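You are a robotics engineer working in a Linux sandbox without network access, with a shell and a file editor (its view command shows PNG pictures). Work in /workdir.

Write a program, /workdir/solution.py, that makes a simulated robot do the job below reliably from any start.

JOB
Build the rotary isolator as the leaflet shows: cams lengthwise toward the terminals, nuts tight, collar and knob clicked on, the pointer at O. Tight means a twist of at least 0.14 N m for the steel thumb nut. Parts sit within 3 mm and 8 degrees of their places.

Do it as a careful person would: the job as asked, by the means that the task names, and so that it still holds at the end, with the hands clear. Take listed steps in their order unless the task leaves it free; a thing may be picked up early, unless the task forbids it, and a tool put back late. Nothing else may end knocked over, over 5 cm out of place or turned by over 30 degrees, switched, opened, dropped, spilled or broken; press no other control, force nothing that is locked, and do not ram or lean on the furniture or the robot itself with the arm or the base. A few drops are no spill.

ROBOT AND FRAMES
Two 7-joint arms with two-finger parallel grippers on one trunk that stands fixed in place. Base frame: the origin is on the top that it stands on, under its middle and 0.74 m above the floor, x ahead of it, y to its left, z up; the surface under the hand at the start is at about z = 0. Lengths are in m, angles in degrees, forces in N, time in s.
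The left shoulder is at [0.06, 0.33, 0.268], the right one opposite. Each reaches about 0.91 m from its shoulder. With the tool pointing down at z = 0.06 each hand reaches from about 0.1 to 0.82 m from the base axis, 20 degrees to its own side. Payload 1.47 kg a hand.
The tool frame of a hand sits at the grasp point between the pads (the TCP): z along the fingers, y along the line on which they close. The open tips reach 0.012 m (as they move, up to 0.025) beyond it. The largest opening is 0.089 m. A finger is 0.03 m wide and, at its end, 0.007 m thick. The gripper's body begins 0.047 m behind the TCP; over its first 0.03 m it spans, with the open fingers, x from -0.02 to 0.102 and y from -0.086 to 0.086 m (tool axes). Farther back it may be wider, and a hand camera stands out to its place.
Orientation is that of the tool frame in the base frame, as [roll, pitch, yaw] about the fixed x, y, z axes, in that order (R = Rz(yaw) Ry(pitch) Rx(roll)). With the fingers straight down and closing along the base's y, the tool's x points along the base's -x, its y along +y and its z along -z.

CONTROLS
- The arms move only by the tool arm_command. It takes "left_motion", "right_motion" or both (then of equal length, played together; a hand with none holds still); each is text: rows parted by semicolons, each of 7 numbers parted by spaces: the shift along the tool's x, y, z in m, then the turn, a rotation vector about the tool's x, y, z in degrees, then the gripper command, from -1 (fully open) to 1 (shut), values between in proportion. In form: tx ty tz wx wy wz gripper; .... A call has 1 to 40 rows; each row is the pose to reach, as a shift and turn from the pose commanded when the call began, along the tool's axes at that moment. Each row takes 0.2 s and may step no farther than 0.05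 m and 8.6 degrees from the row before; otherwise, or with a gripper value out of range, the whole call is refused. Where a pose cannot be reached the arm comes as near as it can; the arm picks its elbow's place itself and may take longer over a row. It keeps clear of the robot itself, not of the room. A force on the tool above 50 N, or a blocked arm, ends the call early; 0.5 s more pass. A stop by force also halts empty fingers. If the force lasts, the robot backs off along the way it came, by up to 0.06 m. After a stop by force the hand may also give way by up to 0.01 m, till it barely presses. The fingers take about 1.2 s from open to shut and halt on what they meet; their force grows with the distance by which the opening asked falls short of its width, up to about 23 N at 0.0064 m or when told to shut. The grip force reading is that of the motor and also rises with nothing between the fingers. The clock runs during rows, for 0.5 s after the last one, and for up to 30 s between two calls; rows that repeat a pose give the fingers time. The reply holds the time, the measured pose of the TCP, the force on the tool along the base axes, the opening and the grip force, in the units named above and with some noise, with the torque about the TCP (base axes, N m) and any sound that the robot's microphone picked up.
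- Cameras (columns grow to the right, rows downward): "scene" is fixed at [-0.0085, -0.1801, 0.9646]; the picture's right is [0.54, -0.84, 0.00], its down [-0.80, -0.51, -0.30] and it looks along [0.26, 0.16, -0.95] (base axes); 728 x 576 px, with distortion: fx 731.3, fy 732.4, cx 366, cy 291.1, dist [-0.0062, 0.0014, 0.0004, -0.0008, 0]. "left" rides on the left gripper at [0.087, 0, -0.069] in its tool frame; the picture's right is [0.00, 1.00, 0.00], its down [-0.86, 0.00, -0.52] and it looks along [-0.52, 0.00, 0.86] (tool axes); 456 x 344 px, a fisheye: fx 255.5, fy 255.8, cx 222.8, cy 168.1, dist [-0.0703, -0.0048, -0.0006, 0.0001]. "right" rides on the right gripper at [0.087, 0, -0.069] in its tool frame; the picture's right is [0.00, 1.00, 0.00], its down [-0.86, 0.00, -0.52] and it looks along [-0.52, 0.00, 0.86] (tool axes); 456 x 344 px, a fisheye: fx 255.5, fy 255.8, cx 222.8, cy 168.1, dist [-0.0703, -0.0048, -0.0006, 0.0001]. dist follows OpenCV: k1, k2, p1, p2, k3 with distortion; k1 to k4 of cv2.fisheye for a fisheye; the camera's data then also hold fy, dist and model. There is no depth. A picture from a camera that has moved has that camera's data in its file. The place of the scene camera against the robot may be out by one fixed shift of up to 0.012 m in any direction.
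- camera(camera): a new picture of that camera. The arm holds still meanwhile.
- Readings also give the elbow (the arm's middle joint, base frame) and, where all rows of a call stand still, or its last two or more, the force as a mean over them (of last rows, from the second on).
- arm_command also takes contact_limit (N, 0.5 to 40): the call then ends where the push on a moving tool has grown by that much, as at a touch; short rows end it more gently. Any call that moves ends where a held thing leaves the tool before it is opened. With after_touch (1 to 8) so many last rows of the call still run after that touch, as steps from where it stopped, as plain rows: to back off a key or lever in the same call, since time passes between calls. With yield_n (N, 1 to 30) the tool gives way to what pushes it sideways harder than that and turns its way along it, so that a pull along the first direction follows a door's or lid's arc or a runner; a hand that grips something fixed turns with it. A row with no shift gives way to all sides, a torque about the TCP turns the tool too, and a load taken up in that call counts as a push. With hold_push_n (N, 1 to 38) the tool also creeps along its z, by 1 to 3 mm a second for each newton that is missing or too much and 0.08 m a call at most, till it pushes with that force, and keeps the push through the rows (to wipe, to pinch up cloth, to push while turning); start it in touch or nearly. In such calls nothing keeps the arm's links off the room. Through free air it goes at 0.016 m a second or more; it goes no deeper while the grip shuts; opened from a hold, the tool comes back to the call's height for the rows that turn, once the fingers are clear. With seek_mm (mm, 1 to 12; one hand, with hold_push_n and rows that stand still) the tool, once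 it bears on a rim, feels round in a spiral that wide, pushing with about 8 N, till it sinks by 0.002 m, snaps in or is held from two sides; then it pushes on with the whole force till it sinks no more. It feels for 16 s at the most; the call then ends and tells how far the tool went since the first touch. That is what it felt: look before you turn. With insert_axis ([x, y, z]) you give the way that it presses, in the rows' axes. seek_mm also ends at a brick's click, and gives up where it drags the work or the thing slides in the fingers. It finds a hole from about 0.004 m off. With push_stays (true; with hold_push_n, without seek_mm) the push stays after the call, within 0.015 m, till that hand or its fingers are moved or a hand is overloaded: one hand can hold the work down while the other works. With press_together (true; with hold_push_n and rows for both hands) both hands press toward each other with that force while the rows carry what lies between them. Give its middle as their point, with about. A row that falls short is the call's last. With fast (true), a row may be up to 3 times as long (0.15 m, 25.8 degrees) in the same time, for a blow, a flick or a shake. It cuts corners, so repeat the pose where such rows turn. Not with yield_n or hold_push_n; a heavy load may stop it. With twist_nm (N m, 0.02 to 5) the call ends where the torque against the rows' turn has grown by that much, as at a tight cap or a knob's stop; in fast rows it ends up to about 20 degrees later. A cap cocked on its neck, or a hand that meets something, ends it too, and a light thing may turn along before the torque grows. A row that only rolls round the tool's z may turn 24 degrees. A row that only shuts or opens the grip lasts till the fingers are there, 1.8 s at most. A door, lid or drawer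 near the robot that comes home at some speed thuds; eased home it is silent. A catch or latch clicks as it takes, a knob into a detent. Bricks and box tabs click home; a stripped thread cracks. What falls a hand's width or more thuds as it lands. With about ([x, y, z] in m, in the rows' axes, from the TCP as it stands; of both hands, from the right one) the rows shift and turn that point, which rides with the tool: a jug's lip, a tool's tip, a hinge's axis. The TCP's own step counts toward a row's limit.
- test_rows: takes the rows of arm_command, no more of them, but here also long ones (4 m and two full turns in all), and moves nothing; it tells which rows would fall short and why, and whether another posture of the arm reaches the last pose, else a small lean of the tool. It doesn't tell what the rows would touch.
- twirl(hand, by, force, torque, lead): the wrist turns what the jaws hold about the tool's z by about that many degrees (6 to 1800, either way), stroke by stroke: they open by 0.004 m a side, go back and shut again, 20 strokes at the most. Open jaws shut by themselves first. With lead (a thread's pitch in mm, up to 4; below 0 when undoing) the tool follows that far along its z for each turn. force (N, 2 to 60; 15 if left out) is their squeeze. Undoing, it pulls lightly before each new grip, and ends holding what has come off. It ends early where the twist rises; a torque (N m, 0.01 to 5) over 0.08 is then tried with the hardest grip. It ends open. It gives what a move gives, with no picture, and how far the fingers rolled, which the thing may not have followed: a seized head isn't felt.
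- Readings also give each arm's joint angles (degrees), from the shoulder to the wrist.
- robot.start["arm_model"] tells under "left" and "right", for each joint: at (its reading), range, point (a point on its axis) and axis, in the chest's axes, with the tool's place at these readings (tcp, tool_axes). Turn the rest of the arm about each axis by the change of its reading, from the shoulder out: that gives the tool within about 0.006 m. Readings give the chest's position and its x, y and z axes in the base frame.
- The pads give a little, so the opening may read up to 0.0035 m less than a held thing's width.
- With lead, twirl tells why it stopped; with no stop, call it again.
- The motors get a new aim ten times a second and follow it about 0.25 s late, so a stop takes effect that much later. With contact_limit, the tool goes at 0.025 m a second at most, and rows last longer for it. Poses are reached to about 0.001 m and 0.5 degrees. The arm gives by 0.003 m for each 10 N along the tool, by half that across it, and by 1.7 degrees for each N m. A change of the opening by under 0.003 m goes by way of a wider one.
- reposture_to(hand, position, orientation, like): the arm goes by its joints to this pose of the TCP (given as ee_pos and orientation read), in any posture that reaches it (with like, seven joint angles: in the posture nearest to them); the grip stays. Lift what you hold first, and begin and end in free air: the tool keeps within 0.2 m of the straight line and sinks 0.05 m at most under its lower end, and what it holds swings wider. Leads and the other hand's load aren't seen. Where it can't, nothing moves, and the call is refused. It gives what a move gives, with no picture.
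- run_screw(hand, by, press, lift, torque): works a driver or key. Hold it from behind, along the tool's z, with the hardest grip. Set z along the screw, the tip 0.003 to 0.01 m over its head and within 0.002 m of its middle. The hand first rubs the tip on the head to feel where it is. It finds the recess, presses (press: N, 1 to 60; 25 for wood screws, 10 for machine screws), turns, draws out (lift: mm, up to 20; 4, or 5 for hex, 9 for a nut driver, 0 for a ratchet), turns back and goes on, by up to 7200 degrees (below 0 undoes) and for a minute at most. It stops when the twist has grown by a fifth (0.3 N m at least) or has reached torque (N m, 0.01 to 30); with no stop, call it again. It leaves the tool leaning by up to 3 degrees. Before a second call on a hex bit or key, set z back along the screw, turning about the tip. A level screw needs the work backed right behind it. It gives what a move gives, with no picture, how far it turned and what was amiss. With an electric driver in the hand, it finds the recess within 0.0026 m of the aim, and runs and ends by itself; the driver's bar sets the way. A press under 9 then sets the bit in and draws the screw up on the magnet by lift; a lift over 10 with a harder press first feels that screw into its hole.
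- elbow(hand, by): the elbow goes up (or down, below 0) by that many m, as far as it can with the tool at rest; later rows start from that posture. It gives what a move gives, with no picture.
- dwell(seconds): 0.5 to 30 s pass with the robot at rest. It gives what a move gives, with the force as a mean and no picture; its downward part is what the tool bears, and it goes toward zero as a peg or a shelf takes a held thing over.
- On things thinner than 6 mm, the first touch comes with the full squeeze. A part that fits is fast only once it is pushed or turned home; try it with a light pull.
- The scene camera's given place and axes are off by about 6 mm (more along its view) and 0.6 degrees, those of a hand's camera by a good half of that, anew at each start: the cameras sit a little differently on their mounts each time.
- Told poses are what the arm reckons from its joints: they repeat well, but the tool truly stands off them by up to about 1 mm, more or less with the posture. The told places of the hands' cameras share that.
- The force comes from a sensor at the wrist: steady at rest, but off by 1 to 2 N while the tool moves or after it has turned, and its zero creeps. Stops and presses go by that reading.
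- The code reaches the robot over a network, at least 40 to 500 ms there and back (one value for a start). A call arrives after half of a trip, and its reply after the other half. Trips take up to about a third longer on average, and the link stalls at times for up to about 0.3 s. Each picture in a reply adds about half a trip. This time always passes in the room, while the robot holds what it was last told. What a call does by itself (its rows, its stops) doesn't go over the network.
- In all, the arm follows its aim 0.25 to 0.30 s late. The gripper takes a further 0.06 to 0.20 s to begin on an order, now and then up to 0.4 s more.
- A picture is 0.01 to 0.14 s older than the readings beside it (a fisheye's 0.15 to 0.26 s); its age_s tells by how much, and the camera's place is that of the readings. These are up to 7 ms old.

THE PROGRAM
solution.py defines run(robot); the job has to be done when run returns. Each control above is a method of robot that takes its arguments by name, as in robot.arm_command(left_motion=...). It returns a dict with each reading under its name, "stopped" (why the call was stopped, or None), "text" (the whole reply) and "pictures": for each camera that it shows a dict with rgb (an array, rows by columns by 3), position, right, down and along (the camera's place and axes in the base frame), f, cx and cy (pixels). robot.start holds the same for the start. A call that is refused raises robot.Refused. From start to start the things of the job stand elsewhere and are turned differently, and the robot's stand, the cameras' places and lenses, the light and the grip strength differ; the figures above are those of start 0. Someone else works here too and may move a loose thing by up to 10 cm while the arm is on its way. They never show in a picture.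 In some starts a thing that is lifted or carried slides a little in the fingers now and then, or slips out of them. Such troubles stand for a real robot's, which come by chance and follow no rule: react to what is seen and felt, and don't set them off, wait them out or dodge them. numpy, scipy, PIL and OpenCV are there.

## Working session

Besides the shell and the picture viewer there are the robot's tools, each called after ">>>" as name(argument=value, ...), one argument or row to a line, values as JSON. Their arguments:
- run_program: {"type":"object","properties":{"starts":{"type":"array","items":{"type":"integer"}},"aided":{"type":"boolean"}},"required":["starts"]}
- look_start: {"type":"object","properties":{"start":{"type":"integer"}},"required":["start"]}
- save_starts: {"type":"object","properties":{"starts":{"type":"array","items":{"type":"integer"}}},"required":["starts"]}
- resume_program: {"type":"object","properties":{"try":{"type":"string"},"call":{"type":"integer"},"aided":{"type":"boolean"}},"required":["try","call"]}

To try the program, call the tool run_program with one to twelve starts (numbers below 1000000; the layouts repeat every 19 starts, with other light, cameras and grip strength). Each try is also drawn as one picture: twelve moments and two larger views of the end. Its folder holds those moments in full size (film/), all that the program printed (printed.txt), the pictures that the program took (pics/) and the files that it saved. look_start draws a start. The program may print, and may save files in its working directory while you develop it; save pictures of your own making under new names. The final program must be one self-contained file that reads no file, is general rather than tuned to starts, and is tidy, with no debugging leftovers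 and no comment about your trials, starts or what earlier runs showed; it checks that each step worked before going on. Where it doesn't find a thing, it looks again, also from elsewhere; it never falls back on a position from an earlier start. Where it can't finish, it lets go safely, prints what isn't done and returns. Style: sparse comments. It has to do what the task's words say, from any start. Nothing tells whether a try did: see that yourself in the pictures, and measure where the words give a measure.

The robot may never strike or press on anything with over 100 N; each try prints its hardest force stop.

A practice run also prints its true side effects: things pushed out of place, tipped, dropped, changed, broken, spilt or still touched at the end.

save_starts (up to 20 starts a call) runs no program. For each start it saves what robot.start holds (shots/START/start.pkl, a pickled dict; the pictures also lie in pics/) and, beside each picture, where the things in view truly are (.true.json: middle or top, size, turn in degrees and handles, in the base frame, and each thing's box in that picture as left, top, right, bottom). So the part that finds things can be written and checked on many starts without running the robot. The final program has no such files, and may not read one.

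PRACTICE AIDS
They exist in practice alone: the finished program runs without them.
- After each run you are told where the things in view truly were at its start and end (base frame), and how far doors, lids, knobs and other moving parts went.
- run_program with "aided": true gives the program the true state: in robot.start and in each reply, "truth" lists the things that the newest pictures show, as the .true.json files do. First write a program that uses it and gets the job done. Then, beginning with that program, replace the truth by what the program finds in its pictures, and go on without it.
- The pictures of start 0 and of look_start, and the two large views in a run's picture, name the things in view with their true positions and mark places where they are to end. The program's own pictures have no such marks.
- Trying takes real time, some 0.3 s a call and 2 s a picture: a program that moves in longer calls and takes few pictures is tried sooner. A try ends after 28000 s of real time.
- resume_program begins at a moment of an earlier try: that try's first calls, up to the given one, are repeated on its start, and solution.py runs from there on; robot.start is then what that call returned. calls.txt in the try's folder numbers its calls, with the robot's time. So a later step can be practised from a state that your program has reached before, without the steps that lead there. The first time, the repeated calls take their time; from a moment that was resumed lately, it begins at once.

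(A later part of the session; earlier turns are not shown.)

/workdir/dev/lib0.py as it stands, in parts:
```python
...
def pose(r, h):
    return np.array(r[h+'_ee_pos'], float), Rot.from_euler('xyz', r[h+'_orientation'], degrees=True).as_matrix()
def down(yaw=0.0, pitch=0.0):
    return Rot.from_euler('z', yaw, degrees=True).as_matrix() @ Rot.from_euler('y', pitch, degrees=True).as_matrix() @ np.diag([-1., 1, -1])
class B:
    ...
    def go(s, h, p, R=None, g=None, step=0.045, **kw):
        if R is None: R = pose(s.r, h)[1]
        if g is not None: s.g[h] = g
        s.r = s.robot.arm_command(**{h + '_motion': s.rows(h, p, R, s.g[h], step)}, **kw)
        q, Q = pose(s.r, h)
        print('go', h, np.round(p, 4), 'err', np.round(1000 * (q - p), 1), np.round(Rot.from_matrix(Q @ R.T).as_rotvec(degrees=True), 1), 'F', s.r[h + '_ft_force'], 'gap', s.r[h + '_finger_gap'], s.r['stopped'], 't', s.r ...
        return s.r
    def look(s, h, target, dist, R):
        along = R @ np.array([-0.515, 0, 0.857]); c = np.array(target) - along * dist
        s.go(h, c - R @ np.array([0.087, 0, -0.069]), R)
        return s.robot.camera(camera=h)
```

>>> run_program(
  starts=[0],
  aided=true,
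)

```text
start 0: the program ran to its end; ended at 88 s after 61 calls; force stops 1, the hardest at 50 N; side effects: none; picture: runs/004_start0/film.png
truly, at the start (base frame, m): square spindle middle [0.415, -0.095, 0.046], turned -90.0 degrees; brown contact wafer middle [0.369, 0.249, 0.007], turned -178.0 degrees; white cam middle [0.191, -0.058, 0.007], turned -138.0 degrees; black contact wafer middle [0.297, 0.155, 0.007], turned 25.0 degrees; white cam middle [0.29, -0.19, 0.007], turned 110.0 degrees; grey contact wafer middle [0.421, 0.067, 0.007], turned -77.0 degrees; white cam middle [0.293, -0.262, 0.007], turned 85.0 degrees; top plate middle [0.089, 0.215, 0.004], turned 91.0 degrees; brass bush middle [0.202, 0.083, 0.008], turned -123.0 degrees; steel thumb nut middle [0.301, -0.089, 0.007], turned -51.0 degrees; steel thumb nut middle [0.242, -0.085, 0.007], turned 40.0 degrees; orange collar middle [0.389, -0.184, 0.011], turned -107.0 degrees; red pointer knob middle [0.365, -0.298, 0.016], turned -79.0 degrees; leaflet middle [0.58, -0.022, 0.133], turned -92.0 degrees; detent hub middle [0.325, 0.02, 0.012], turned to 0.0 degrees (shut 0.0, open 90.0); red lead middle [0.342, -0.38, 0.003]
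truly, at the end (base frame, m): square spindle middle [0.418, -0.095, 0.046], turned -90.0 degrees; brown contact wafer middle [0.369, 0.249, 0.007], turned -178.0 degrees; white cam middle [0.191, -0.058, 0.007], turned -138.0 degrees; black contact wafer middle [0.297, 0.155, 0.007], turned 25.0 degrees; white cam middle [0.29, -0.19, 0.007], turned 110.0 degrees; grey contact wafer middle [0.421, 0.067, 0.007], turned -77.0 degrees; white cam middle [0.293, -0.262, 0.007], turned 85.0 degrees; top plate middle [0.143, 0.155, 0.004], turned 88.0 degrees; brass bush middle [0.202, 0.083, 0.008], turned -123.0 degrees; steel thumb nut middle [0.301, -0.089, 0.007], turned -51.0 degrees; steel thumb nut middle [0.242, -0.085, 0.007], turned 40.0 degrees; orange collar middle [0.389, -0.184, 0.011], turned -107.0 degrees; red pointer knob middle [0.382, -0.293, 0.016], turned -67.0 degrees; red plug middle [0.223, -0.356, 0.006], turned -90.0 degrees; red lead middle [0.342, -0.38, 0.003]; red plug middle [0.223, -0.404, 0.006], turned -90.0 degrees
truly, parts that move: detent hub turns from 0 (shut) to 90 (open) degrees: 0 at the start, 0 to 0 on the way, 0 at the end
.0, -0.8] gap 0.0889 None t 46.4 []
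go right [ 0.385 -0.095  0.18 ] err [ 0.3 -1.1  0. ] [-0.4 -0.   0. ] F [0.0, -0.2, 0.6] gap 0.0889 None t 48.8 []
go right [ 0.454 -0.095  0.122] err [-0.1  0.9 -0.4] [ 0.5  0.3 -0. ] F [0.4, -0.4, 0.0] gap 0.0889 None t 50.5 []
go right [ 0.396  -0.095   0.1385] err [-0.7  0.1 -0.5] [-0.3 -0.5  0.2] F [0.2, -0.1, 0.0] gap 0.0889 None t 52.9 []
go right [ 0.3953 -0.0949  0.238 ] err [ 1.1 -0.9  0.8] [0.1 0.1 0. ] F [0.4, -0.3, -0.1] gap 0.0889 None t 54.9 []
go right [ 0.359 -0.184  0.18 ] err [-0.9  0.6 -0.5] [-0.1 -0.1 -0.2] F [0.3, -0.2, 0.1] gap 0.0889 None t 56.3 []
go right [ 0.428 -0.184  0.022] err [0.3 0.4 0.4] [0.3 0.3 0.1] F [0.3, -0.1, -0.3] gap 0.0889 None t 58.0 []
go right [ 0.4082 -0.184   0.051 ] err [-0.9  0.  -0.7] [-0.  -0.1 -0.2] F [0.0, 0.1, 0.2] gap 0.0889 None t 60.5 []
go right [ 0.4073 -0.184   0.1503] err [ 0.4 -0.3  0.5] [ 0.1 -0.2  0.1] F [0.4, -0.1, 0.2] gap 0.0889 None t 62.5 []
go right [ 0.335 -0.298  0.18 ] err [0.  0.7 0.5] [ 0.2 -0.2 -0.1] F [0.2, 0.2, 0.3] gap 0.0889 None t 64.1 []
go right [ 0.404 -0.298  0.027] err [-0.5 -1.  -0. ] [-0.3  0.4 -0.2] F [0.4, 0.3, 0.2] gap 0.0889 None t 65.8 []
go right [ 0.3842 -0.298   0.056 ] err [-0.3  0.2 -0.4] [-0.3  0.1  0.1] F [0.2, -0.5, 0.2] gap 0.0889 None t 68.2 []
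go right [ 0.3839 -0.2978  0.1556] err [-0.6 -0.9  0.4] [ 0.2 -0.3  0.1] F [0.2, 0.0, 0.5] gap 0.0889 None t 70.1 []
go right [ 0.271 -0.089  0.18 ] err [ 0.5 -0.1 -0.5] [-0.  -0.1 -0.1] F [0.2, -0.2, 0.3] gap 0.0889 None t 73.0 []
go right [ 0.34  -0.089  0.018] err [-2.5  0.6 21.3] [-1.1 -4.6  0.3] F [0.7, -0.1, 3.6] gap 0.0889 stopped in row 4 (right hand): the force on the tool passed its limit at 50 N (the readings are from after the stop); the commanded pose is now the measured one t 74.9 []
go right [ 0.3202 -0.089   0.047 ] err [-0.4  0.2 -0.9] [0.3 0.7 0.2] F [0.1, -0.1, 0.5] gap 0.0889 None t 77.0 []
go right [ 0.3198 -0.0888  0.1461] err [-0.9  0.7  0.3] [-0.2 -0.1 -0. ] F [0.1, -0.4, 0.4] gap 0.0889 None t 79.8 []
go right [ 0.263 -0.262  0.18 ] err [-0.7  1.1 -0.2] [ 0.2 -0.2 -0.3] F [0.2, 0.0, 0.2] gap 0.0889 None t 81.7 []
go right [ 0.332 -0.262  0.018] err [ 0.5 -0.9  0.1] [-0.   0.4  0. ] F [-0.4, -0.2, 2.9] gap 0.0889 None t 83.4 []
go right [ 0.3122 -0.262   0.047 ] err [-1.1  0.3 -0.5] [-0.3 -0.4  0.2] F [0.0, 0.2, 0.2] gap 0.0889 None t 85.7 []
go right [ 0.3111 -0.2617  0.1465] err [0.  0.  0.5] [ 0.1 -0.2  0. ] F [0.3, 0.0, 0.5] gap 0.0889 None t 87.7 []
```

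```bash
cd /workdir; head -32 runs/004_start0/printed.txt | cut -c1-150; python3 -c "
import cv2,pickle,numpy as np
L=pickle.load(open('runs/004_start0/log.pkl','rb'))
def im(i):
    x=L[i][2]['rgb'][::-1,::-1,::-1]
    x=cv2.resize(x[30:320,70:400],None,fx=2,fy=2,interpolation=cv2.INTER_CUBIC).copy(); cv2.putText(x,L[i][0],(5,570),0,0.7,(255,255,255),2); return x
cv2.imwrite('v/a.png',np.vstack([np.hstack([im(i) for i in r]) for r in ([0,1,2],[3,4,5],[6,8,11])]))
cv2.imwrite('v/b.png',np.vstack([np.hstack([im(i) for i in r]) for r in ([9,10,13],[14,15,19],[16,17,21])]))
"
```

```text
go right [ 0.3 -0.4  0.3] err [-0.5  0.3 -0.4] [ 0.2 -0.1 -0. ] F [0.2, 0.0, 0.5] gap 0.0889 None t 1.4 []
go left [0.364 0.02  0.108] err [ 0.5 -0.2  0.1] [ 0.2 -0.1 -0.3] F [-0.5, -0.4, -0.2] gap 0.0889 None t 3.2 []
go left [0.3296 0.02   0.1101] err [-0.2 -0.8 -0.1] [-0.2  0.1  0.3] F [0.1, -0.5, 0.3] gap 0.0889 None t 5.4 []
go left [0.325  0.0154 0.1201] err [-0.5  1.   0.3] [-0.3  0.1 -0.1] F [0.5, 0.7, -1.2] gap 0.0889 None t 11.0 []
go left [0.3 0.1 0.2] err [ 0.2 -0.4 -0.3] [ 0.2 -0.4  0.1] F [0.0, -0.3, -0.5] gap 0.0889 None t 14.7 []
go left [0.46  0.067 0.028] err [-1.2 -0.5 -0.3] [ 0.1  0.4 -0.1] F [-0.7, -1.0, 0.1] gap 0.0889 None t 16.9 []
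go left [0.4402 0.067  0.047 ] err [ 0.8  0.6 -0.1] [-0.1 -0.1  0.1] F [0.0, -0.8, 0.3] gap 0.0889 None t 19.3 []
go left [0.441  0.0676 0.1469] err [-1.1 -0.7  0.4] [-0.   0.  -0.1] F [-0.5, -0.4, 0.5] gap 0.0889 None t 21.3 []
go left [0.336 0.155 0.028] err [ 0.5 -0.1  0.1] [ 0.1  0.2 -0.1] F [-0.5, -0.5, -0.5] gap 0.0889 None t 23.1 []
go left [0.3162 0.155  0.047 ] err [ 0.2  0.5 -0.7] [ 0.  -0.2  0.2] F [0.0, -0.7, 0.2] gap 0.0889 None t 25.5 []
go left [0.3164 0.1555 0.1463] err [-0.3 -0.1  0.4] [-0.2 -0.  -0. ] F [0.1, -0.8, -0.2] gap 0.0889 None t 27.5 []
go left [0.408 0.249 0.028] err [0.3 0.6 0.1] [ 0.3  0.3 -0.1] F [-0.2, -0.3, 0.0] gap 0.0889 None t 29.4 []
go left [0.3882 0.249  0.047 ] err [0.3 0.  0.5] [-0.1 -0.4 -0. ] F [-0.2, -0.4, 0.4] gap 0.0889 None t 31.7 []
go left [0.3885 0.249  0.1475] err [-0.5 -0.6  0.4] [ 0.   0.1 -0. ] F [0.0, -0.5, 0.4] gap 0.0889 None t 33.9 []
go left [0.241 0.083 0.029] err [ 0.7  0.9 -1.8] [ 0.3  0.2 -0.2] F [0.1, -0.9, 0.0] gap 0.0889 None t 36.0 []
go left [0.2212 0.083  0.048 ] err [-0.9 -0.1  0.5] [-0.3 -0.3  0.2] F [0.6, -0.5, 0.4] gap 0.0889 None t 38.3 []
go left [0.2203 0.0829 0.1485] err [ 0.6 -0.4  0.8] [-0.1 -0.  -0.1] F [-0.6, -0.3, 0.1] gap 0.0889 None t 40.3 []
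go left [0.089  0.1836 0.0468] err [-0.   0.3 -0.3] [0.5 0.1 0.1] F [0.9, 0.2, -0.8] gap 0.0889 None t 43.7 []
go left [0.3  0.3  0.25] err [-181.1  -99.4 -174.3] [ 13.1  13.7 -76.2] F [0.1, 0.0, -0.8] gap 0.0889 None t 46.4 []
go right [ 0.385 -0.095  0.18 ] err [ 0.3 -1.1  0. ] [-0.4 -0.   0. ] F [0.0, -0.2, 0.6] gap 0.0889 None t 48.8 []
go right [ 0.454 -0.095  0.122] err [-0.1  0.9 -0.4] [ 0.5  0.3 -0. ] F [0.4, -0.4, 0.0] gap 0.0889 None t 50.5 []
go right [ 0.396  -0.095   0.1385] err [-0.7  0.1 -0.5] [-0.3 -0.5  0.2] F [0.2, -0.1, 0.0] gap 0.0889 None t 52.9 []
go right [ 0.3953 -0.0949  0.238 ] err [ 1.1 -0.9  0.8] [0.1 0.1 0. ] F [0.4, -0.3, -0.1] gap 0.0889 None t 54.9 []
go right [ 0.359 -0.184  0.18 ] err [-0.9  0.6 -0.5] [-0.1 -0.1 -0.2] F [0.3, -0.2, 0.1] gap 0.0889 None t 56.3 []
go right [ 0.428 -0.184  0.022] err [0.3 0.4 0.4] [0.3 0.3 0.1] F [0.3, -0.1, -0.3] gap 0.0889 None t 58.0 []
go right [ 0.4082 -0.184   0.051 ] err [-0.9  0.  -0.7] [-0.  -0.1 -0.2] F [0.0, 0.1, 0.2] gap 0.0889 None t 60.5 []
go right [ 0.4073 -0.184   0.1503] err [ 0.4 -0.3  0.5] [ 0.1 -0.2  0.1] F [0.4, -0.1, 0.2] gap 0.0889 None t 62.5 []
go right [ 0.335 -0.298  0.18 ] err [0.  0.7 0.5] [ 0.2 -0.2 -0.1] F [0.2, 0.2, 0.3] gap 0.0889 None t 64.1 []
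go right [ 0.404 -0.298  0.027] err [-0.5 -1.  -0. ] [-0.3  0.4 -0.2] F [0.4, 0.3, 0.2] gap 0.0889 None t 65.8 []
go right [ 0.3842 -0.298   0.056 ] err [-0.3  0.2 -0.4] [-0.3  0.1  0.1] F [0.2, -0.5, 0.2] gap 0.0889 None t 68.2 []
go right [ 0.3839 -0.2978  0.1556] err [-0.6 -0.9  0.4] [ 0.2 -0.3  0.1] F [0.2, 0.0, 0.5] gap 0.0889 None t 70.1 []
go right [ 0.271 -0.089  0.18 ] err [ 0.5 -0.1 -0.5] [-0.  -0.1 -0.1] F [0.2, -0.2, 0.3] gap 0.0889 None t 73.0 []
```

View /workdir/v/a.png

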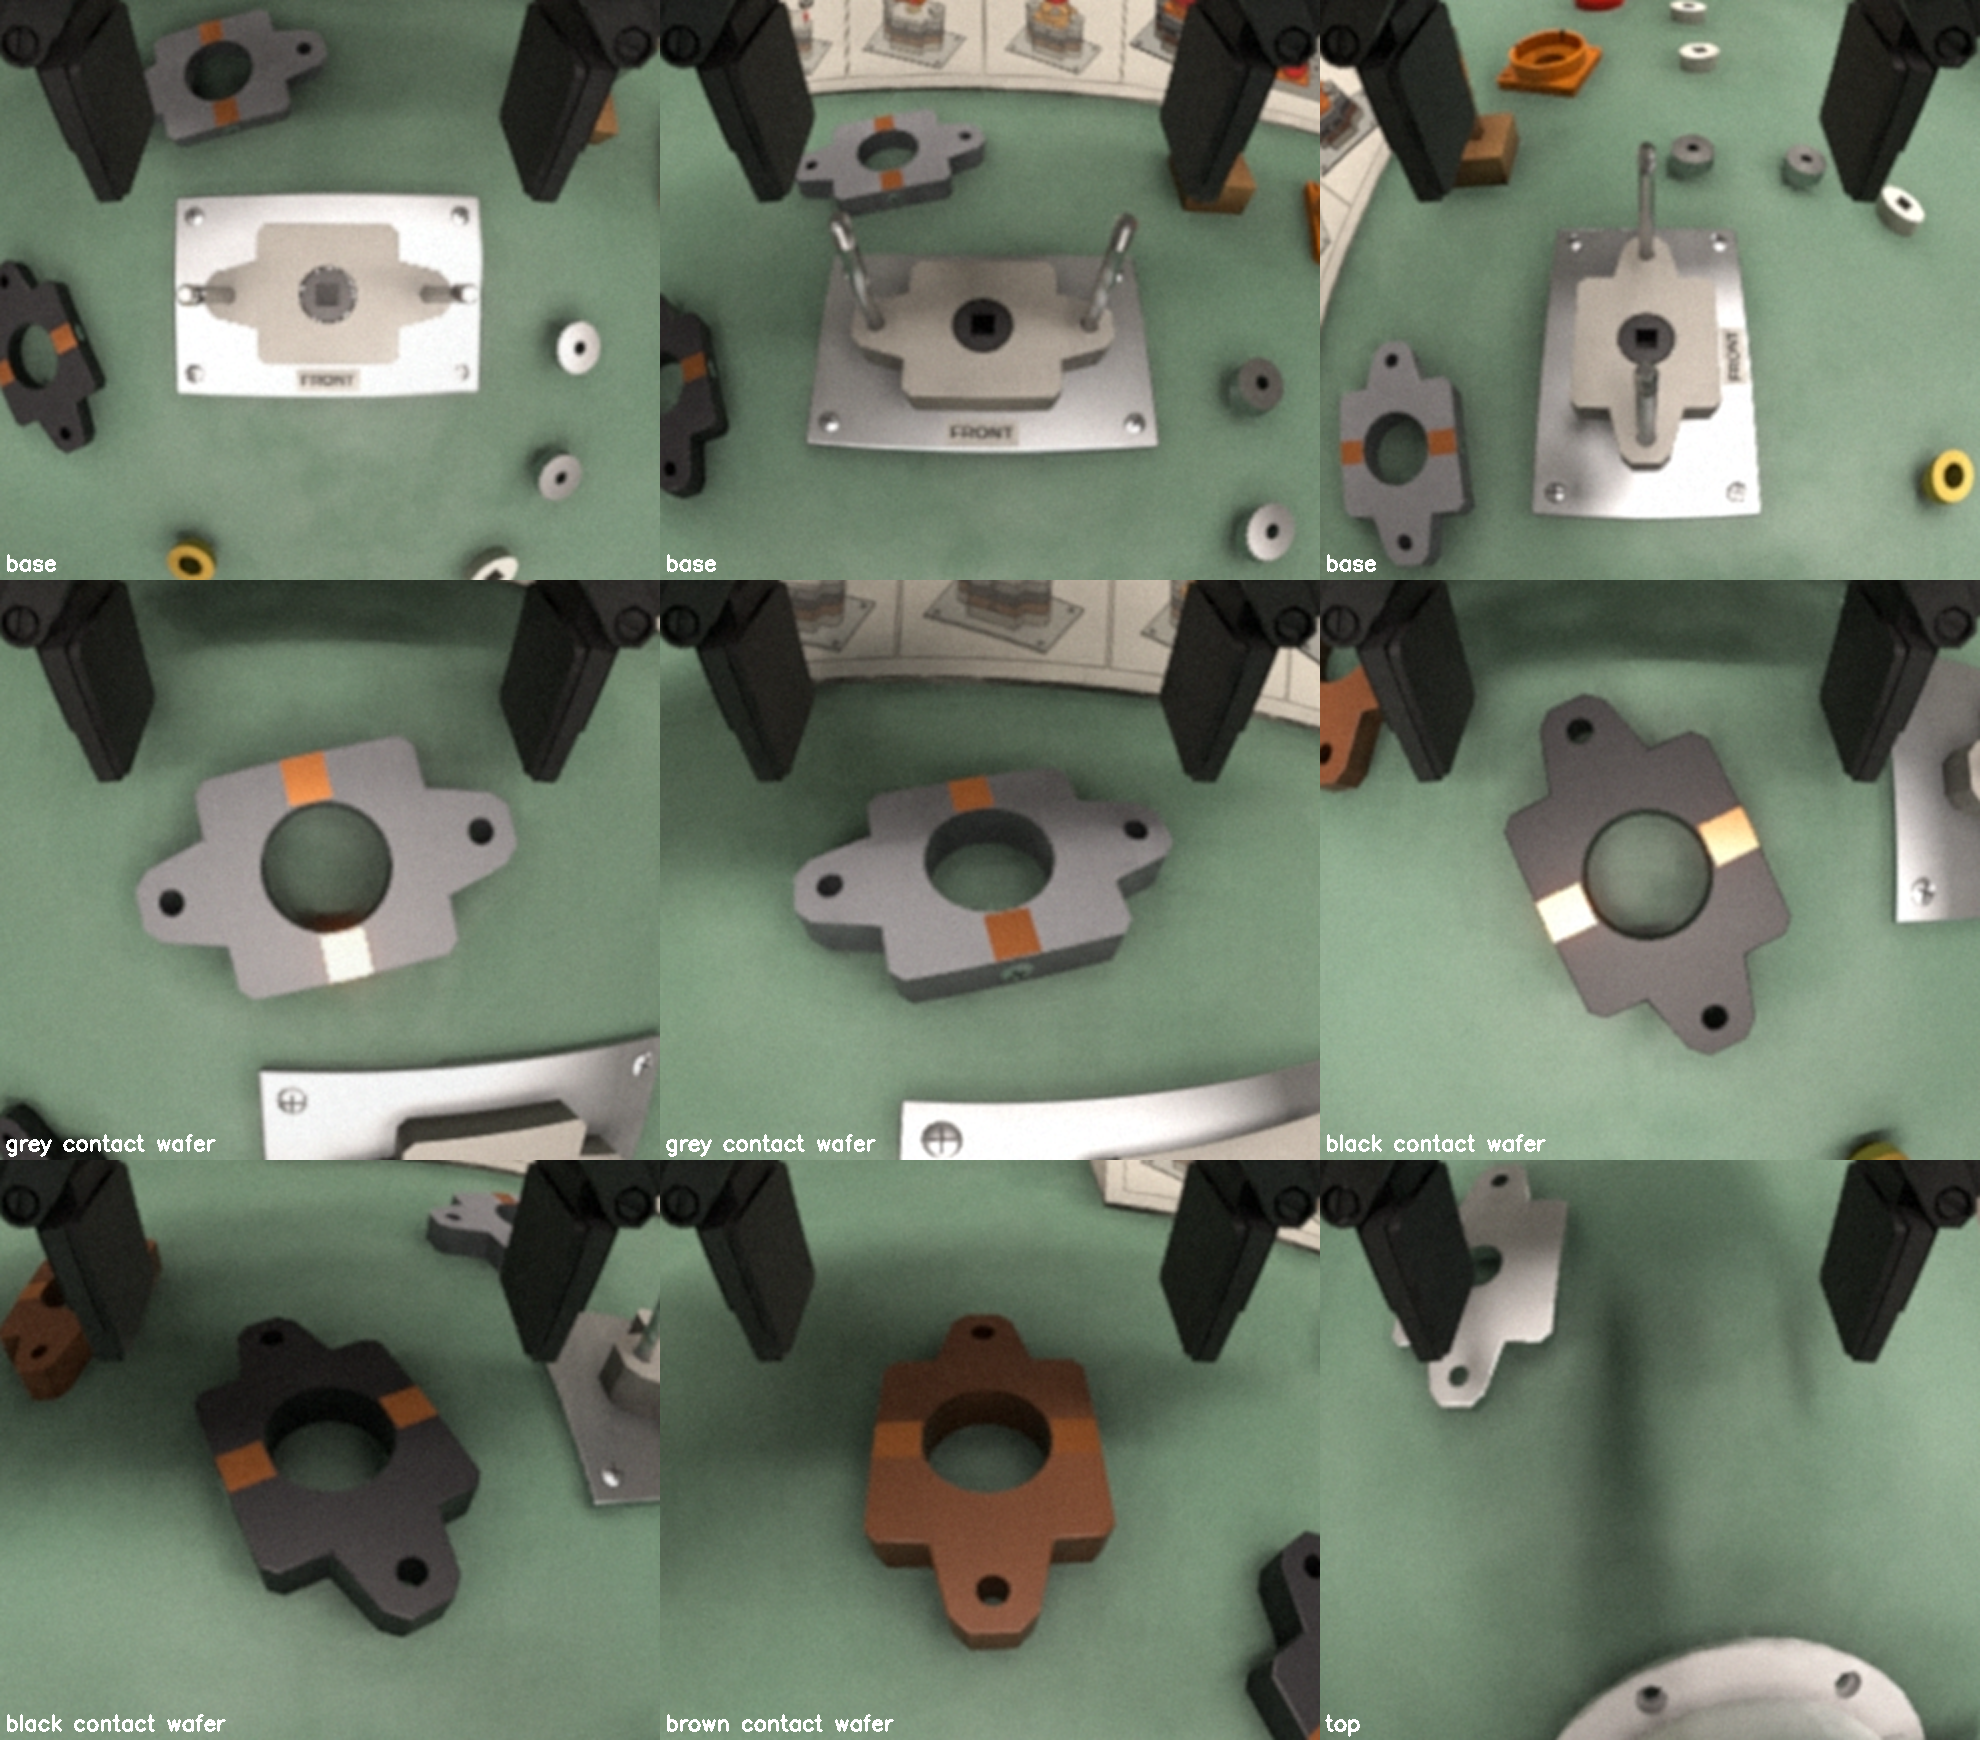

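View /workdir/v/b.png

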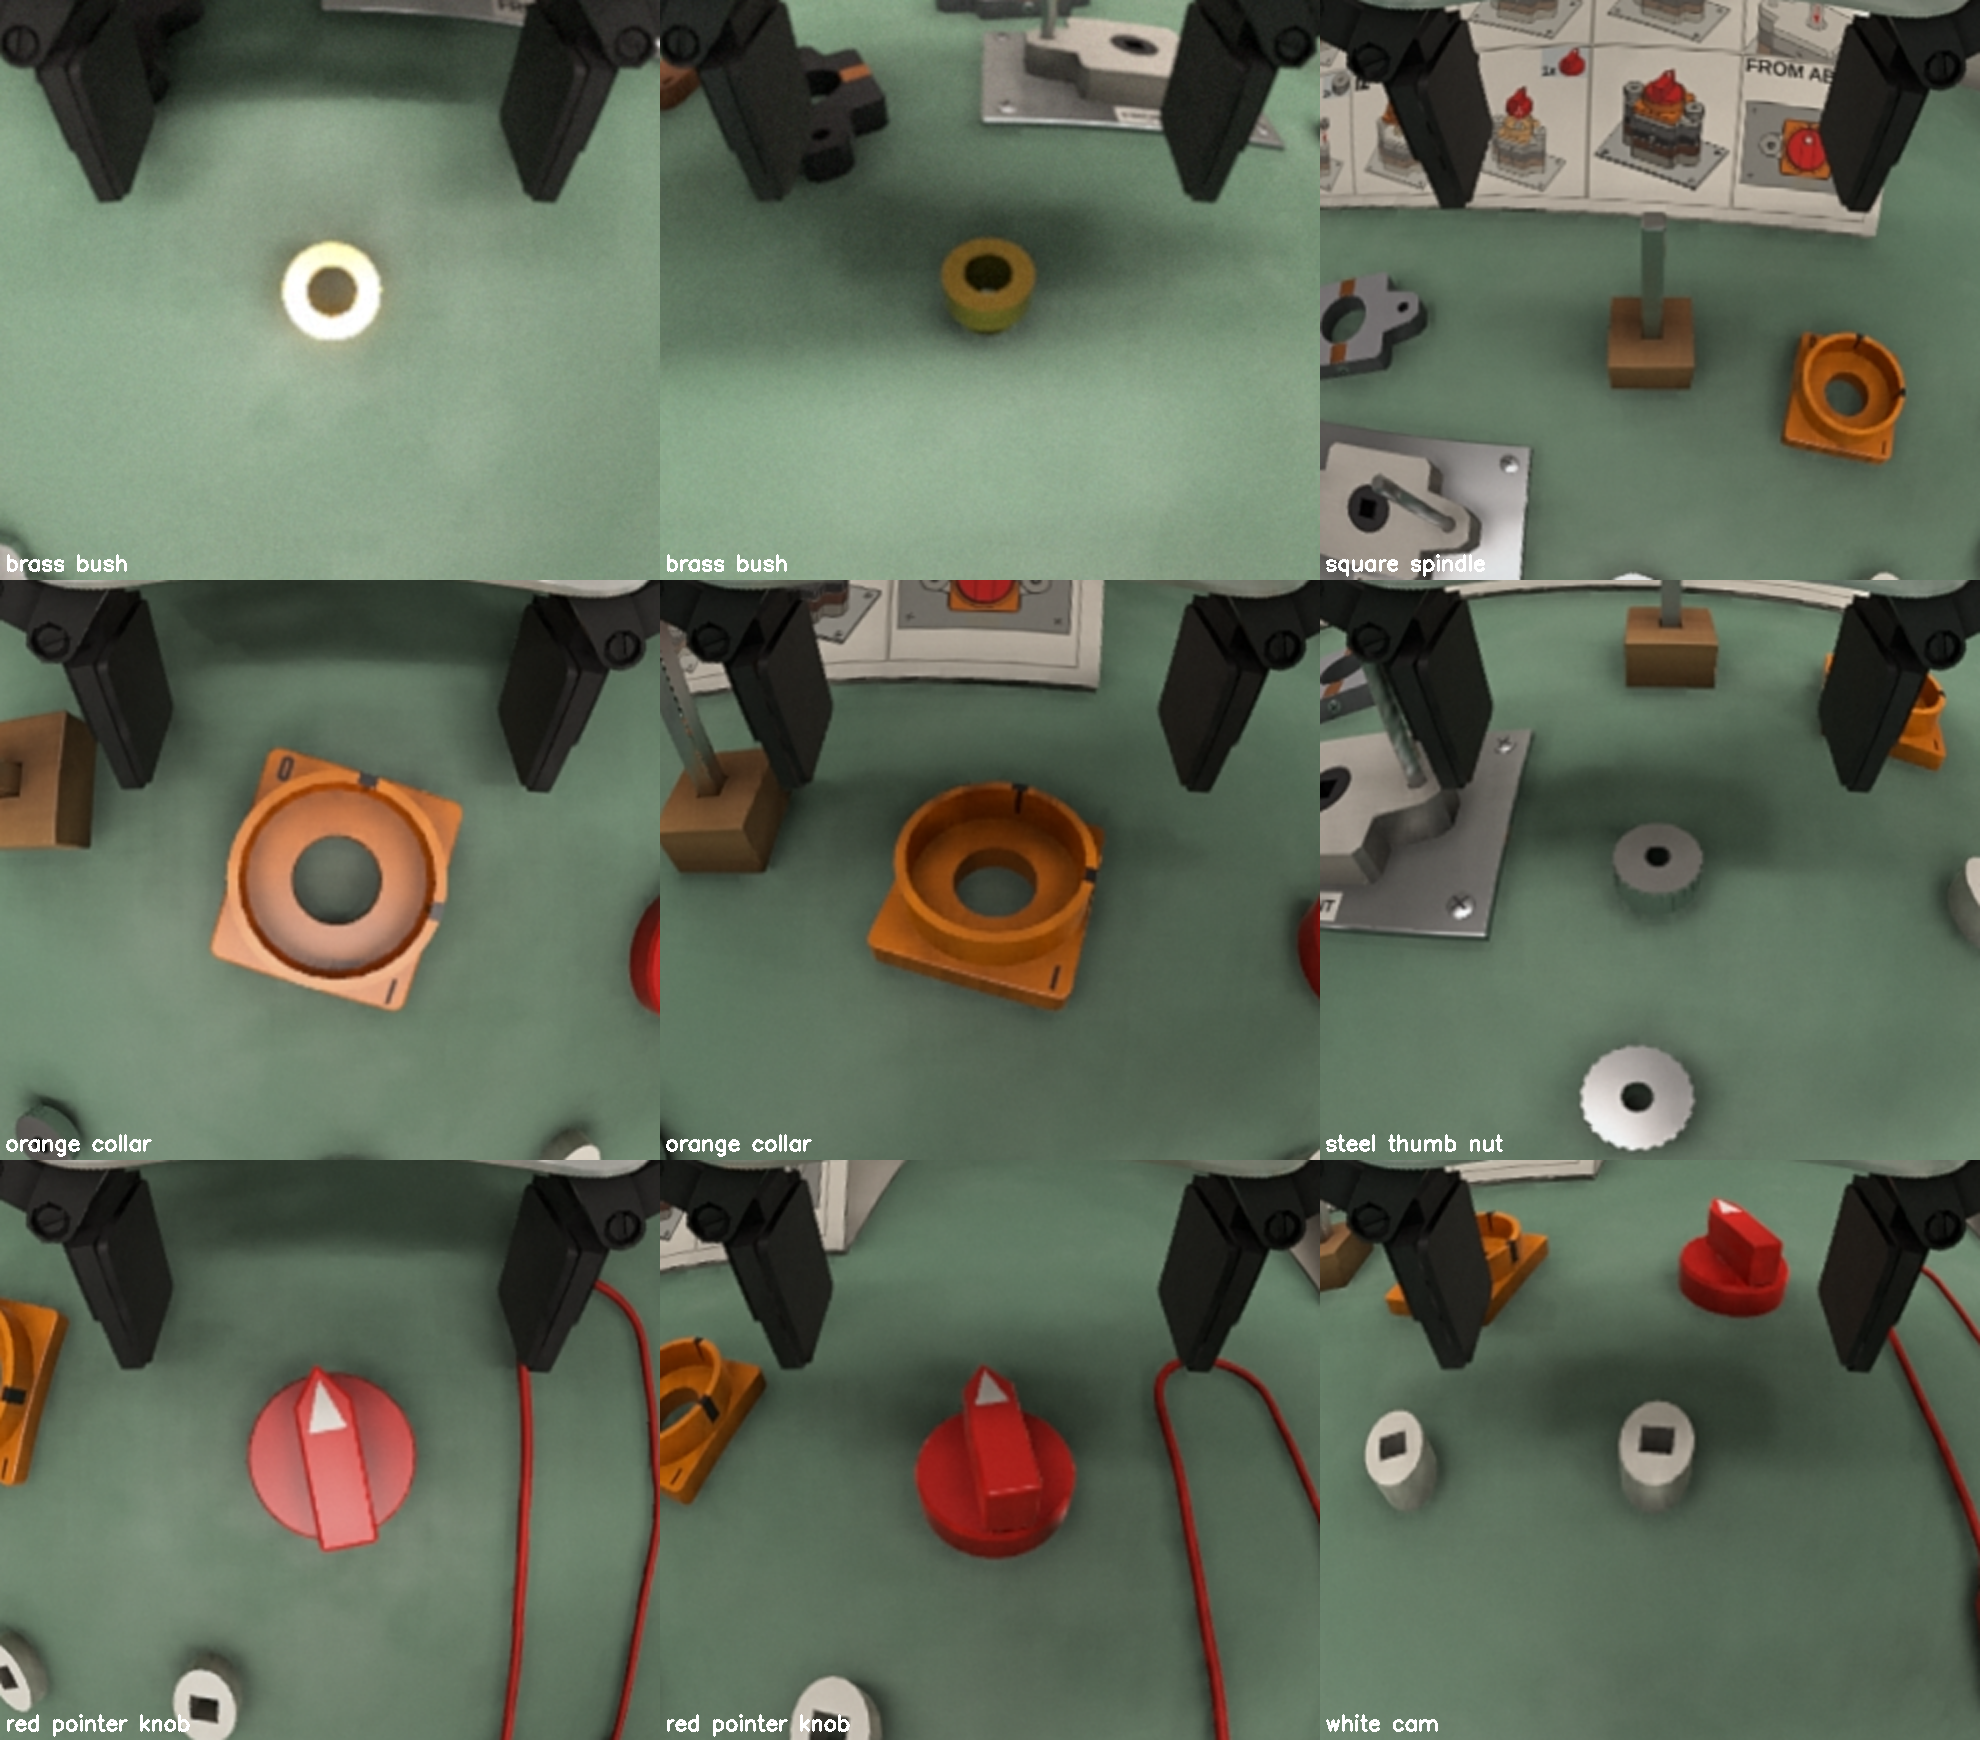

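```bash
cd /workdir; cat dev/lib0.py > solution.py; cat >> solution.py <<'E'
def run(robot):
    b = B(robot)
    log = []
    def snap(h, name):
        r = robot.camera(camera=h)
        log.append((name, h, r['pictures'][h], r.get('truth'), pose(b.r, h), b.r))
    def shot(h, name, tgt, dist, R):
        r = b.look(h, tgt, dist, R)
        log.append((name, h, r['pictures'][h], r.get('truth'), pose(b.r, h), b.r))
    hub = np.array([0.325, 0.02, 0.03])
    r = robot.test_rows(left_motion='0.3 0.28 0.25 0 0 0 -1; 0.3 0.28 0.25 0 0 90 -1')
    print(r)
    r = robot.test_rows(left_motion='0.0 0.0 0.1 0 0 0 -1')
    print(r)
    b.go('right', [0.3, -0.4, 0.3])
    for yaw in [0, 45, 90, 135, 180]:
        b.go('left', [0.325, 0.02, 0.11], down(yaw, 0)); snap('left', 'base')
    b.go('left', [0.325, 0.02, 0.11], down(90, 0))
    b.go('left', [0.325, 0.02, 0.11], down(0, 0))
    b.go('left', [0.28, 0.02, 0.11], down(0, 0)); snap('left', 'base')
    b.go('left', [0.25, 0.02, 0.06], down(0, -15)); snap('left', 'base')
    b.go('left', [0.325, 0.02, 0.16], down(0, 0)); snap('left', 'base')
    b.go('left', [0.3, 0.1, 0.2], down(0, 0))
    # the right camera looks at the left gripper
    b.go('right', [0.3, -0.2, 0.25], down(0, 0))
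    b.go('right', [0.3, -0.12, 0.25], down(90, -50))
    b.go('left', [0.3, 0.1, 0.2], down(90, 0))
    for g in [-1, -0.3, 0.55, 1]:
        b.go('left', [0.3, 0.1, 0.2], down(90, 0), g=g)
        b.r = robot.dwell(seconds=1.5)
        print(g, b.r['left_finger_gap'])
        snap('right', 'grip'); snap('left', 'own')
    b.go('left', [0.3, 0.1, 0.2], down(0, 0), g=0.55); snap('right', 'grip')
    pickle.dump(log, open('log.pkl', 'wb'))
E
```

```text
(no output)
```

>>> run_program(
  starts=[0],
  aided=true,
)

```text
start 0: the program ran to its end; ended at 59 s after 43 calls; force stops 0; side effects: none; picture: runs/005_start0/film.png
truly, at the start (base frame, m): square spindle middle [0.415, -0.095, 0.046], turned -90.0 degrees; brown contact wafer middle [0.369, 0.249, 0.007], turned -178.0 degrees; white cam middle [0.191, -0.058, 0.007], turned -138.0 degrees; black contact wafer middle [0.297, 0.155, 0.007], turned 25.0 degrees; white cam middle [0.29, -0.19, 0.007], turned 110.0 degrees; grey contact wafer middle [0.421, 0.067, 0.007], turned -77.0 degrees; white cam middle [0.293, -0.262, 0.007], turned 85.0 degrees; top plate middle [0.089, 0.215, 0.004], turned 91.0 degrees; brass bush middle [0.202, 0.083, 0.008], turned -123.0 degrees; steel thumb nut middle [0.301, -0.089, 0.007], turned -51.0 degrees; steel thumb nut middle [0.242, -0.085, 0.007], turned 40.0 degrees; orange collar middle [0.389, -0.184, 0.011], turned -107.0 degrees; red pointer knob middle [0.365, -0.298, 0.016], turned -79.0 degrees; leaflet middle [0.58, -0.022, 0.133], turned -92.0 degrees; detent hub middle [0.325, 0.02, 0.012], turned to 0.0 degrees (shut 0.0, open 90.0); red lead middle [0.342, -0.38, 0.003]
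truly, at the end (base frame, m): square spindle middle [0.415, -0.095, 0.046], turned -90.0 degrees; brown contact wafer middle [0.369, 0.249, 0.007], turned -178.0 degrees; white cam middle [0.191, -0.058, 0.007], turned -138.0 degrees; black contact wafer middle [0.297, 0.155, 0.007], turned 25.0 degrees; white cam middle [0.29, -0.19, 0.007], turned 110.0 degrees; grey contact wafer middle [0.421, 0.067, 0.007], turned -77.0 degrees; white cam middle [0.293, -0.262, 0.007], turned 85.0 degrees; top plate middle [0.089, 0.215, 0.004], turned 91.0 degrees; brass bush middle [0.202, 0.083, 0.008], turned -123.0 degrees; steel thumb nut middle [0.301, -0.089, 0.007], turned -51.0 degrees; steel thumb nut middle [0.242, -0.085, 0.007], turned 40.0 degrees; orange collar middle [0.389, -0.184, 0.011], turned -107.0 degrees; red pointer knob middle [0.365, -0.298, 0.016], turned -79.0 degrees; detent hub middle [0.325, 0.02, 0.012], turned to 0.0 degrees (shut 0.0, open 90.0); leaflet middle [0.58, -0.022, 0.133], turned -92.0 degrees; red plug middle [0.223, -0.356, 0.006], turned -90.0 degrees
truly, parts that move: detent hub turns from 0 (shut) to 90 (open) degrees: 0 at the start, 0 to 0 on the way, 0 at the end
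urns', 'axis': [0.0, 0.0, -1.0], 'pivot': [0.325, 0.02, 0.012], 'now': 0.0, 'shut_open': [0.0, 90.0]}, {'name': 'red lead', 'centre': [0.342, -0.38, 0.003], 'corners': [[0.255, -0.356, 0.006], [0.255, -0.404, 0.006], [0.414, -0.397, 0.002], [0.415, -0.362, 0.002]], 'top_z': 0.006}], 'pictures': {}}
go right [ 0.3 -0.4  0.3] err [-0.6  0.1 -0.3] [ 0.1 -0.1 -0. ] F [0.7, 0.2, 0.2] gap 0.0889 None t 2.1 []
go left [0.325 0.02  0.11 ] err [0.5 0.  0.2] [0.1 0.  0.1] F [0.3, -0.5, -0.2] gap 0.0889 None t 4.0 []
go left [0.325 0.02  0.11 ] err [ 0.1  0.1 -0.1] [ 0.1 -0.1 -0.2] F [-0.3, -0.8, 0.2] gap 0.0889 None t 6.5 []
go left [0.325 0.02  0.11 ] err [ 0.1  0.1 -0.2] [ 0.1 -0.   0. ] F [-0.8, -1.2, 0.6] gap 0.0889 None t 9.1 []
go left [0.325 0.02  0.11 ] err [-0.3  0.2 -0.2] [-0.4  0.1  0.1] F [-0.7, -1.3, 0.5] gap 0.0889 None t 11.7 []
go left [0.325 0.02  0.11 ] err [ 0.1 -0.1  0.8] [ 0.1 -0.1  0. ] F [-0.5, -2.0, 0.5] gap 0.0889 None t 14.2 []
go left [0.325 0.02  0.11 ] err [-0.1  0.  -0.2] [-0.1 -0.2 -0.2] F [-0.8, -1.1, 0.6] gap 0.0889 None t 17.9 []
go left [0.325 0.02  0.11 ] err [-0.1  0.1 -0.4] [-0.1  0.2 -0.1] F [-0.3, -0.8, 0.3] gap 0.0889 None t 21.2 []
go left [0.28 0.02 0.11] err [-0.2  0.6 -0.4] [ 0.2 -0.3  0.2] F [-0.3, -0.4, 0.4] gap 0.0889 None t 22.3 []
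go left [0.25 0.02 0.06] err [-0.5 -0.4  0.3] [0.2 0.2 0.1] F [-0.5, -0.3, 0.3] gap 0.0889 None t 24.1 []
go left [0.325 0.02  0.16 ] err [0.2 0.3 0.4] [-0.3  0.1 -0.1] F [-0.1, -0.6, -0.3] gap 0.0889 None t 26.0 []
go left [0.3 0.1 0.2] err [-0.2 -0.2  0.2] [-0.2 -0.1 -0. ] F [0.1, -0.3, 0.3] gap 0.0889 None t 28.0 []
go right [ 0.3  -0.2   0.25] err [ 0.1 -0.3  0.3] [-0.2  0.2  0.1] F [0.3, -0.1, 0.6] gap 0.0889 None t 29.9 []
go right [ 0.3  -0.12  0.25] err [  0.3 -11.8   0.4] [ -6.5   6.2 -14.2] F [0.0, -0.2, 0.1] gap 0.0889 None t 33.1 []
go left [0.3 0.1 0.2] err [ 0.7 -0.3  0.2] [0.1 0.2 0.2] F [-0.7, -1.3, 1.1] gap 0.0889 None t 36.4 []
go left [0.3 0.1 0.2] err [-0.1  0.3  0. ] [-0.  -0.5  0. ] F [-0.6, -1.4, 0.8] gap 0.0889 None t 37.5 []
-1 0.0889
go left [0.3 0.1 0.2] err [-0.5 -0.7 -0.5] [0.2 0.3 0. ] F [-0.3, -0.8, 1.2] gap 0.0581 None t 41.8 []
-0.3 0.0581
go left [0.3 0.1 0.2] err [0.3 0.  0.8] [-0.2  0.   0. ] F [-0.6, -1.8, 0.7] gap 0.02 None t 46.7 []
0.55 0.02
go left [0.3 0.1 0.2] err [ 0.6 -0.3 -0.1] [ 0.4 -0.1 -0. ] F [-0.5, -1.0, 0.8] gap 0.0 None t 51.6 []
1 0.0
go left [0.3 0.1 0.2] err [-0.8  0.2 -0.1] [-0.2 -0.2 -0.3] F [-0.2, -0.1, 0.1] gap 0.02 None t 58.2 []
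```

```bash
cd /workdir; head -c 2500 runs/005_start0/printed.txt
```

```text
{'stopped': None, 'text': "left hand would fall short: row 1, 2 (row 1: the arm would meet the robot's body; short by 0.14 m and 0.0 degrees; no clear posture reaches the last pose from here)", 'left hand would fall short': "row 1, 2 (row 1: the arm would meet the robot's body; short by 0.14 m and 0.0 degrees; no clear posture reaches the last pose from here)", 'truth': [{'name': 'square spindle', 'centre': [0.415, -0.095, 0.046], 'size': [0.008, 0.008, 0.084], 'yaw': -90.0, 'tilt': 0, 'foot_top_z': [0.004, 0.088]}, {'name': 'brown contact wafer', 'centre': [0.369, 0.249, 0.007], 'size': [0.094, 0.054, 0.014], 'yaw': -178.0, 'tilt': 0, 'foot_top_z': [0.0, 0.014]}, {'name': 'white cam', 'centre': [0.191, -0.058, 0.007], 'size': [0.018, 0.027, 0.014], 'yaw': -138.0, 'tilt': 0, 'foot_top_z': [0.0, 0.014]}, {'name': 'black contact wafer', 'centre': [0.297, 0.155, 0.007], 'size': [0.094, 0.054, 0.014], 'yaw': 25.0, 'tilt': 0, 'foot_top_z': [0.0, 0.014]}, {'name': 'white cam', 'centre': [0.29, -0.19, 0.007], 'size': [0.018, 0.027, 0.014], 'yaw': 110.0, 'tilt': 0, 'foot_top_z': [0.0, 0.014]}, {'name': 'grey contact wafer', 'centre': [0.421, 0.067, 0.007], 'size': [0.094, 0.054, 0.014], 'yaw': -77.0, 'tilt': 0, 'foot_top_z': [0.0, 0.014]}, {'name': 'white cam', 'centre': [0.293, -0.262, 0.007], 'size': [0.018, 0.027, 0.014], 'yaw': 85.0, 'tilt': 0, 'foot_top_z': [0.0, 0.014]}, {'name': 'top plate', 'centre': [0.089, 0.215, 0.004], 'size': [0.094, 0.054, 0.008], 'yaw': 91.0, 'tilt': 0, 'foot_top_z': [0.0, 0.008]}, {'name': 'brass bush', 'centre': [0.202, 0.083, 0.008], 'size': [0.022, 0.022, 0.015], 'yaw': -123.0, 'tilt': 0, 'foot_top_z': [0.0, 0.015]}, {'name': 'steel thumb nut', 'centre': [0.301, -0.089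, 0.007], 'size': [0.022, 0.022, 0.014], 'yaw': -51.0, 'tilt': 0, 'foot_top_z': [0.0, 0.014]}, {'name': 'steel thumb nut', 'centre': [0.242, -0.085, 0.007], 'size': [0.022, 0.022, 0.014], 'yaw': 40.0, 'tilt': 0, 'foot_top_z': [0.0, 0.014]}, {'name': 'orange collar', 'centre': [0.389, -0.184, 0.011], 'size': [0.052, 0.056, 0.021], 'yaw': -107.0, 'tilt': 0, 'foot_top_z': [0.0, 0.021]}, {'name': 'red pointer knob', 'centre': [0.365, -0.298, 0.016], 'size': [0.043, 0.043, 0.031], 'yaw': -79.0, 'tilt': 0, 'foot_top_z': [0.0, 0.031]}, {'name': 'leaflet', 'centre': [0.58, -0.022, 0.133], 'size': [0.42, 0.193, 0.265], 'yaw': -92.0, 'tilt': 0, 'foot_top_z': [0.0, 0.265]}, {'name': 'detent hub', 'centre': [0.325, 0.02, 0.012], 'moves': 'turns', 'axis': [0.0, 0.0, -1.0], 'piv
```

```bash
cd /workdir; python3 -c "
import cv2,pickle,numpy as np
L=pickle.load(open('runs/005_start0/log.pkl','rb'))
print([l[0] for l in L])
def im(i):
    x=L[i][2]['rgb'][::-1,::-1,::-1]
    x=cv2.resize(x[0:300,60:400],None,fx=1.5,fy=1.5,interpolation=cv2.INTER_CUBIC).copy(); cv2.putText(x,L[i][0],(5,440),0,0.7,(255,255,255),2); return x
cv2.imwrite('v/a.png',np.vstack([np.hstack([im(i) for i in r]) for r in ([6,8,12],[16,13,15])]))
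"
```

```text
['base', 'base', 'base', 'base', 'base', 'base', 'base', 'base', 'grip', 'own', 'grip', 'own', 'grip', 'own', 'grip', 'own', 'grip']
```

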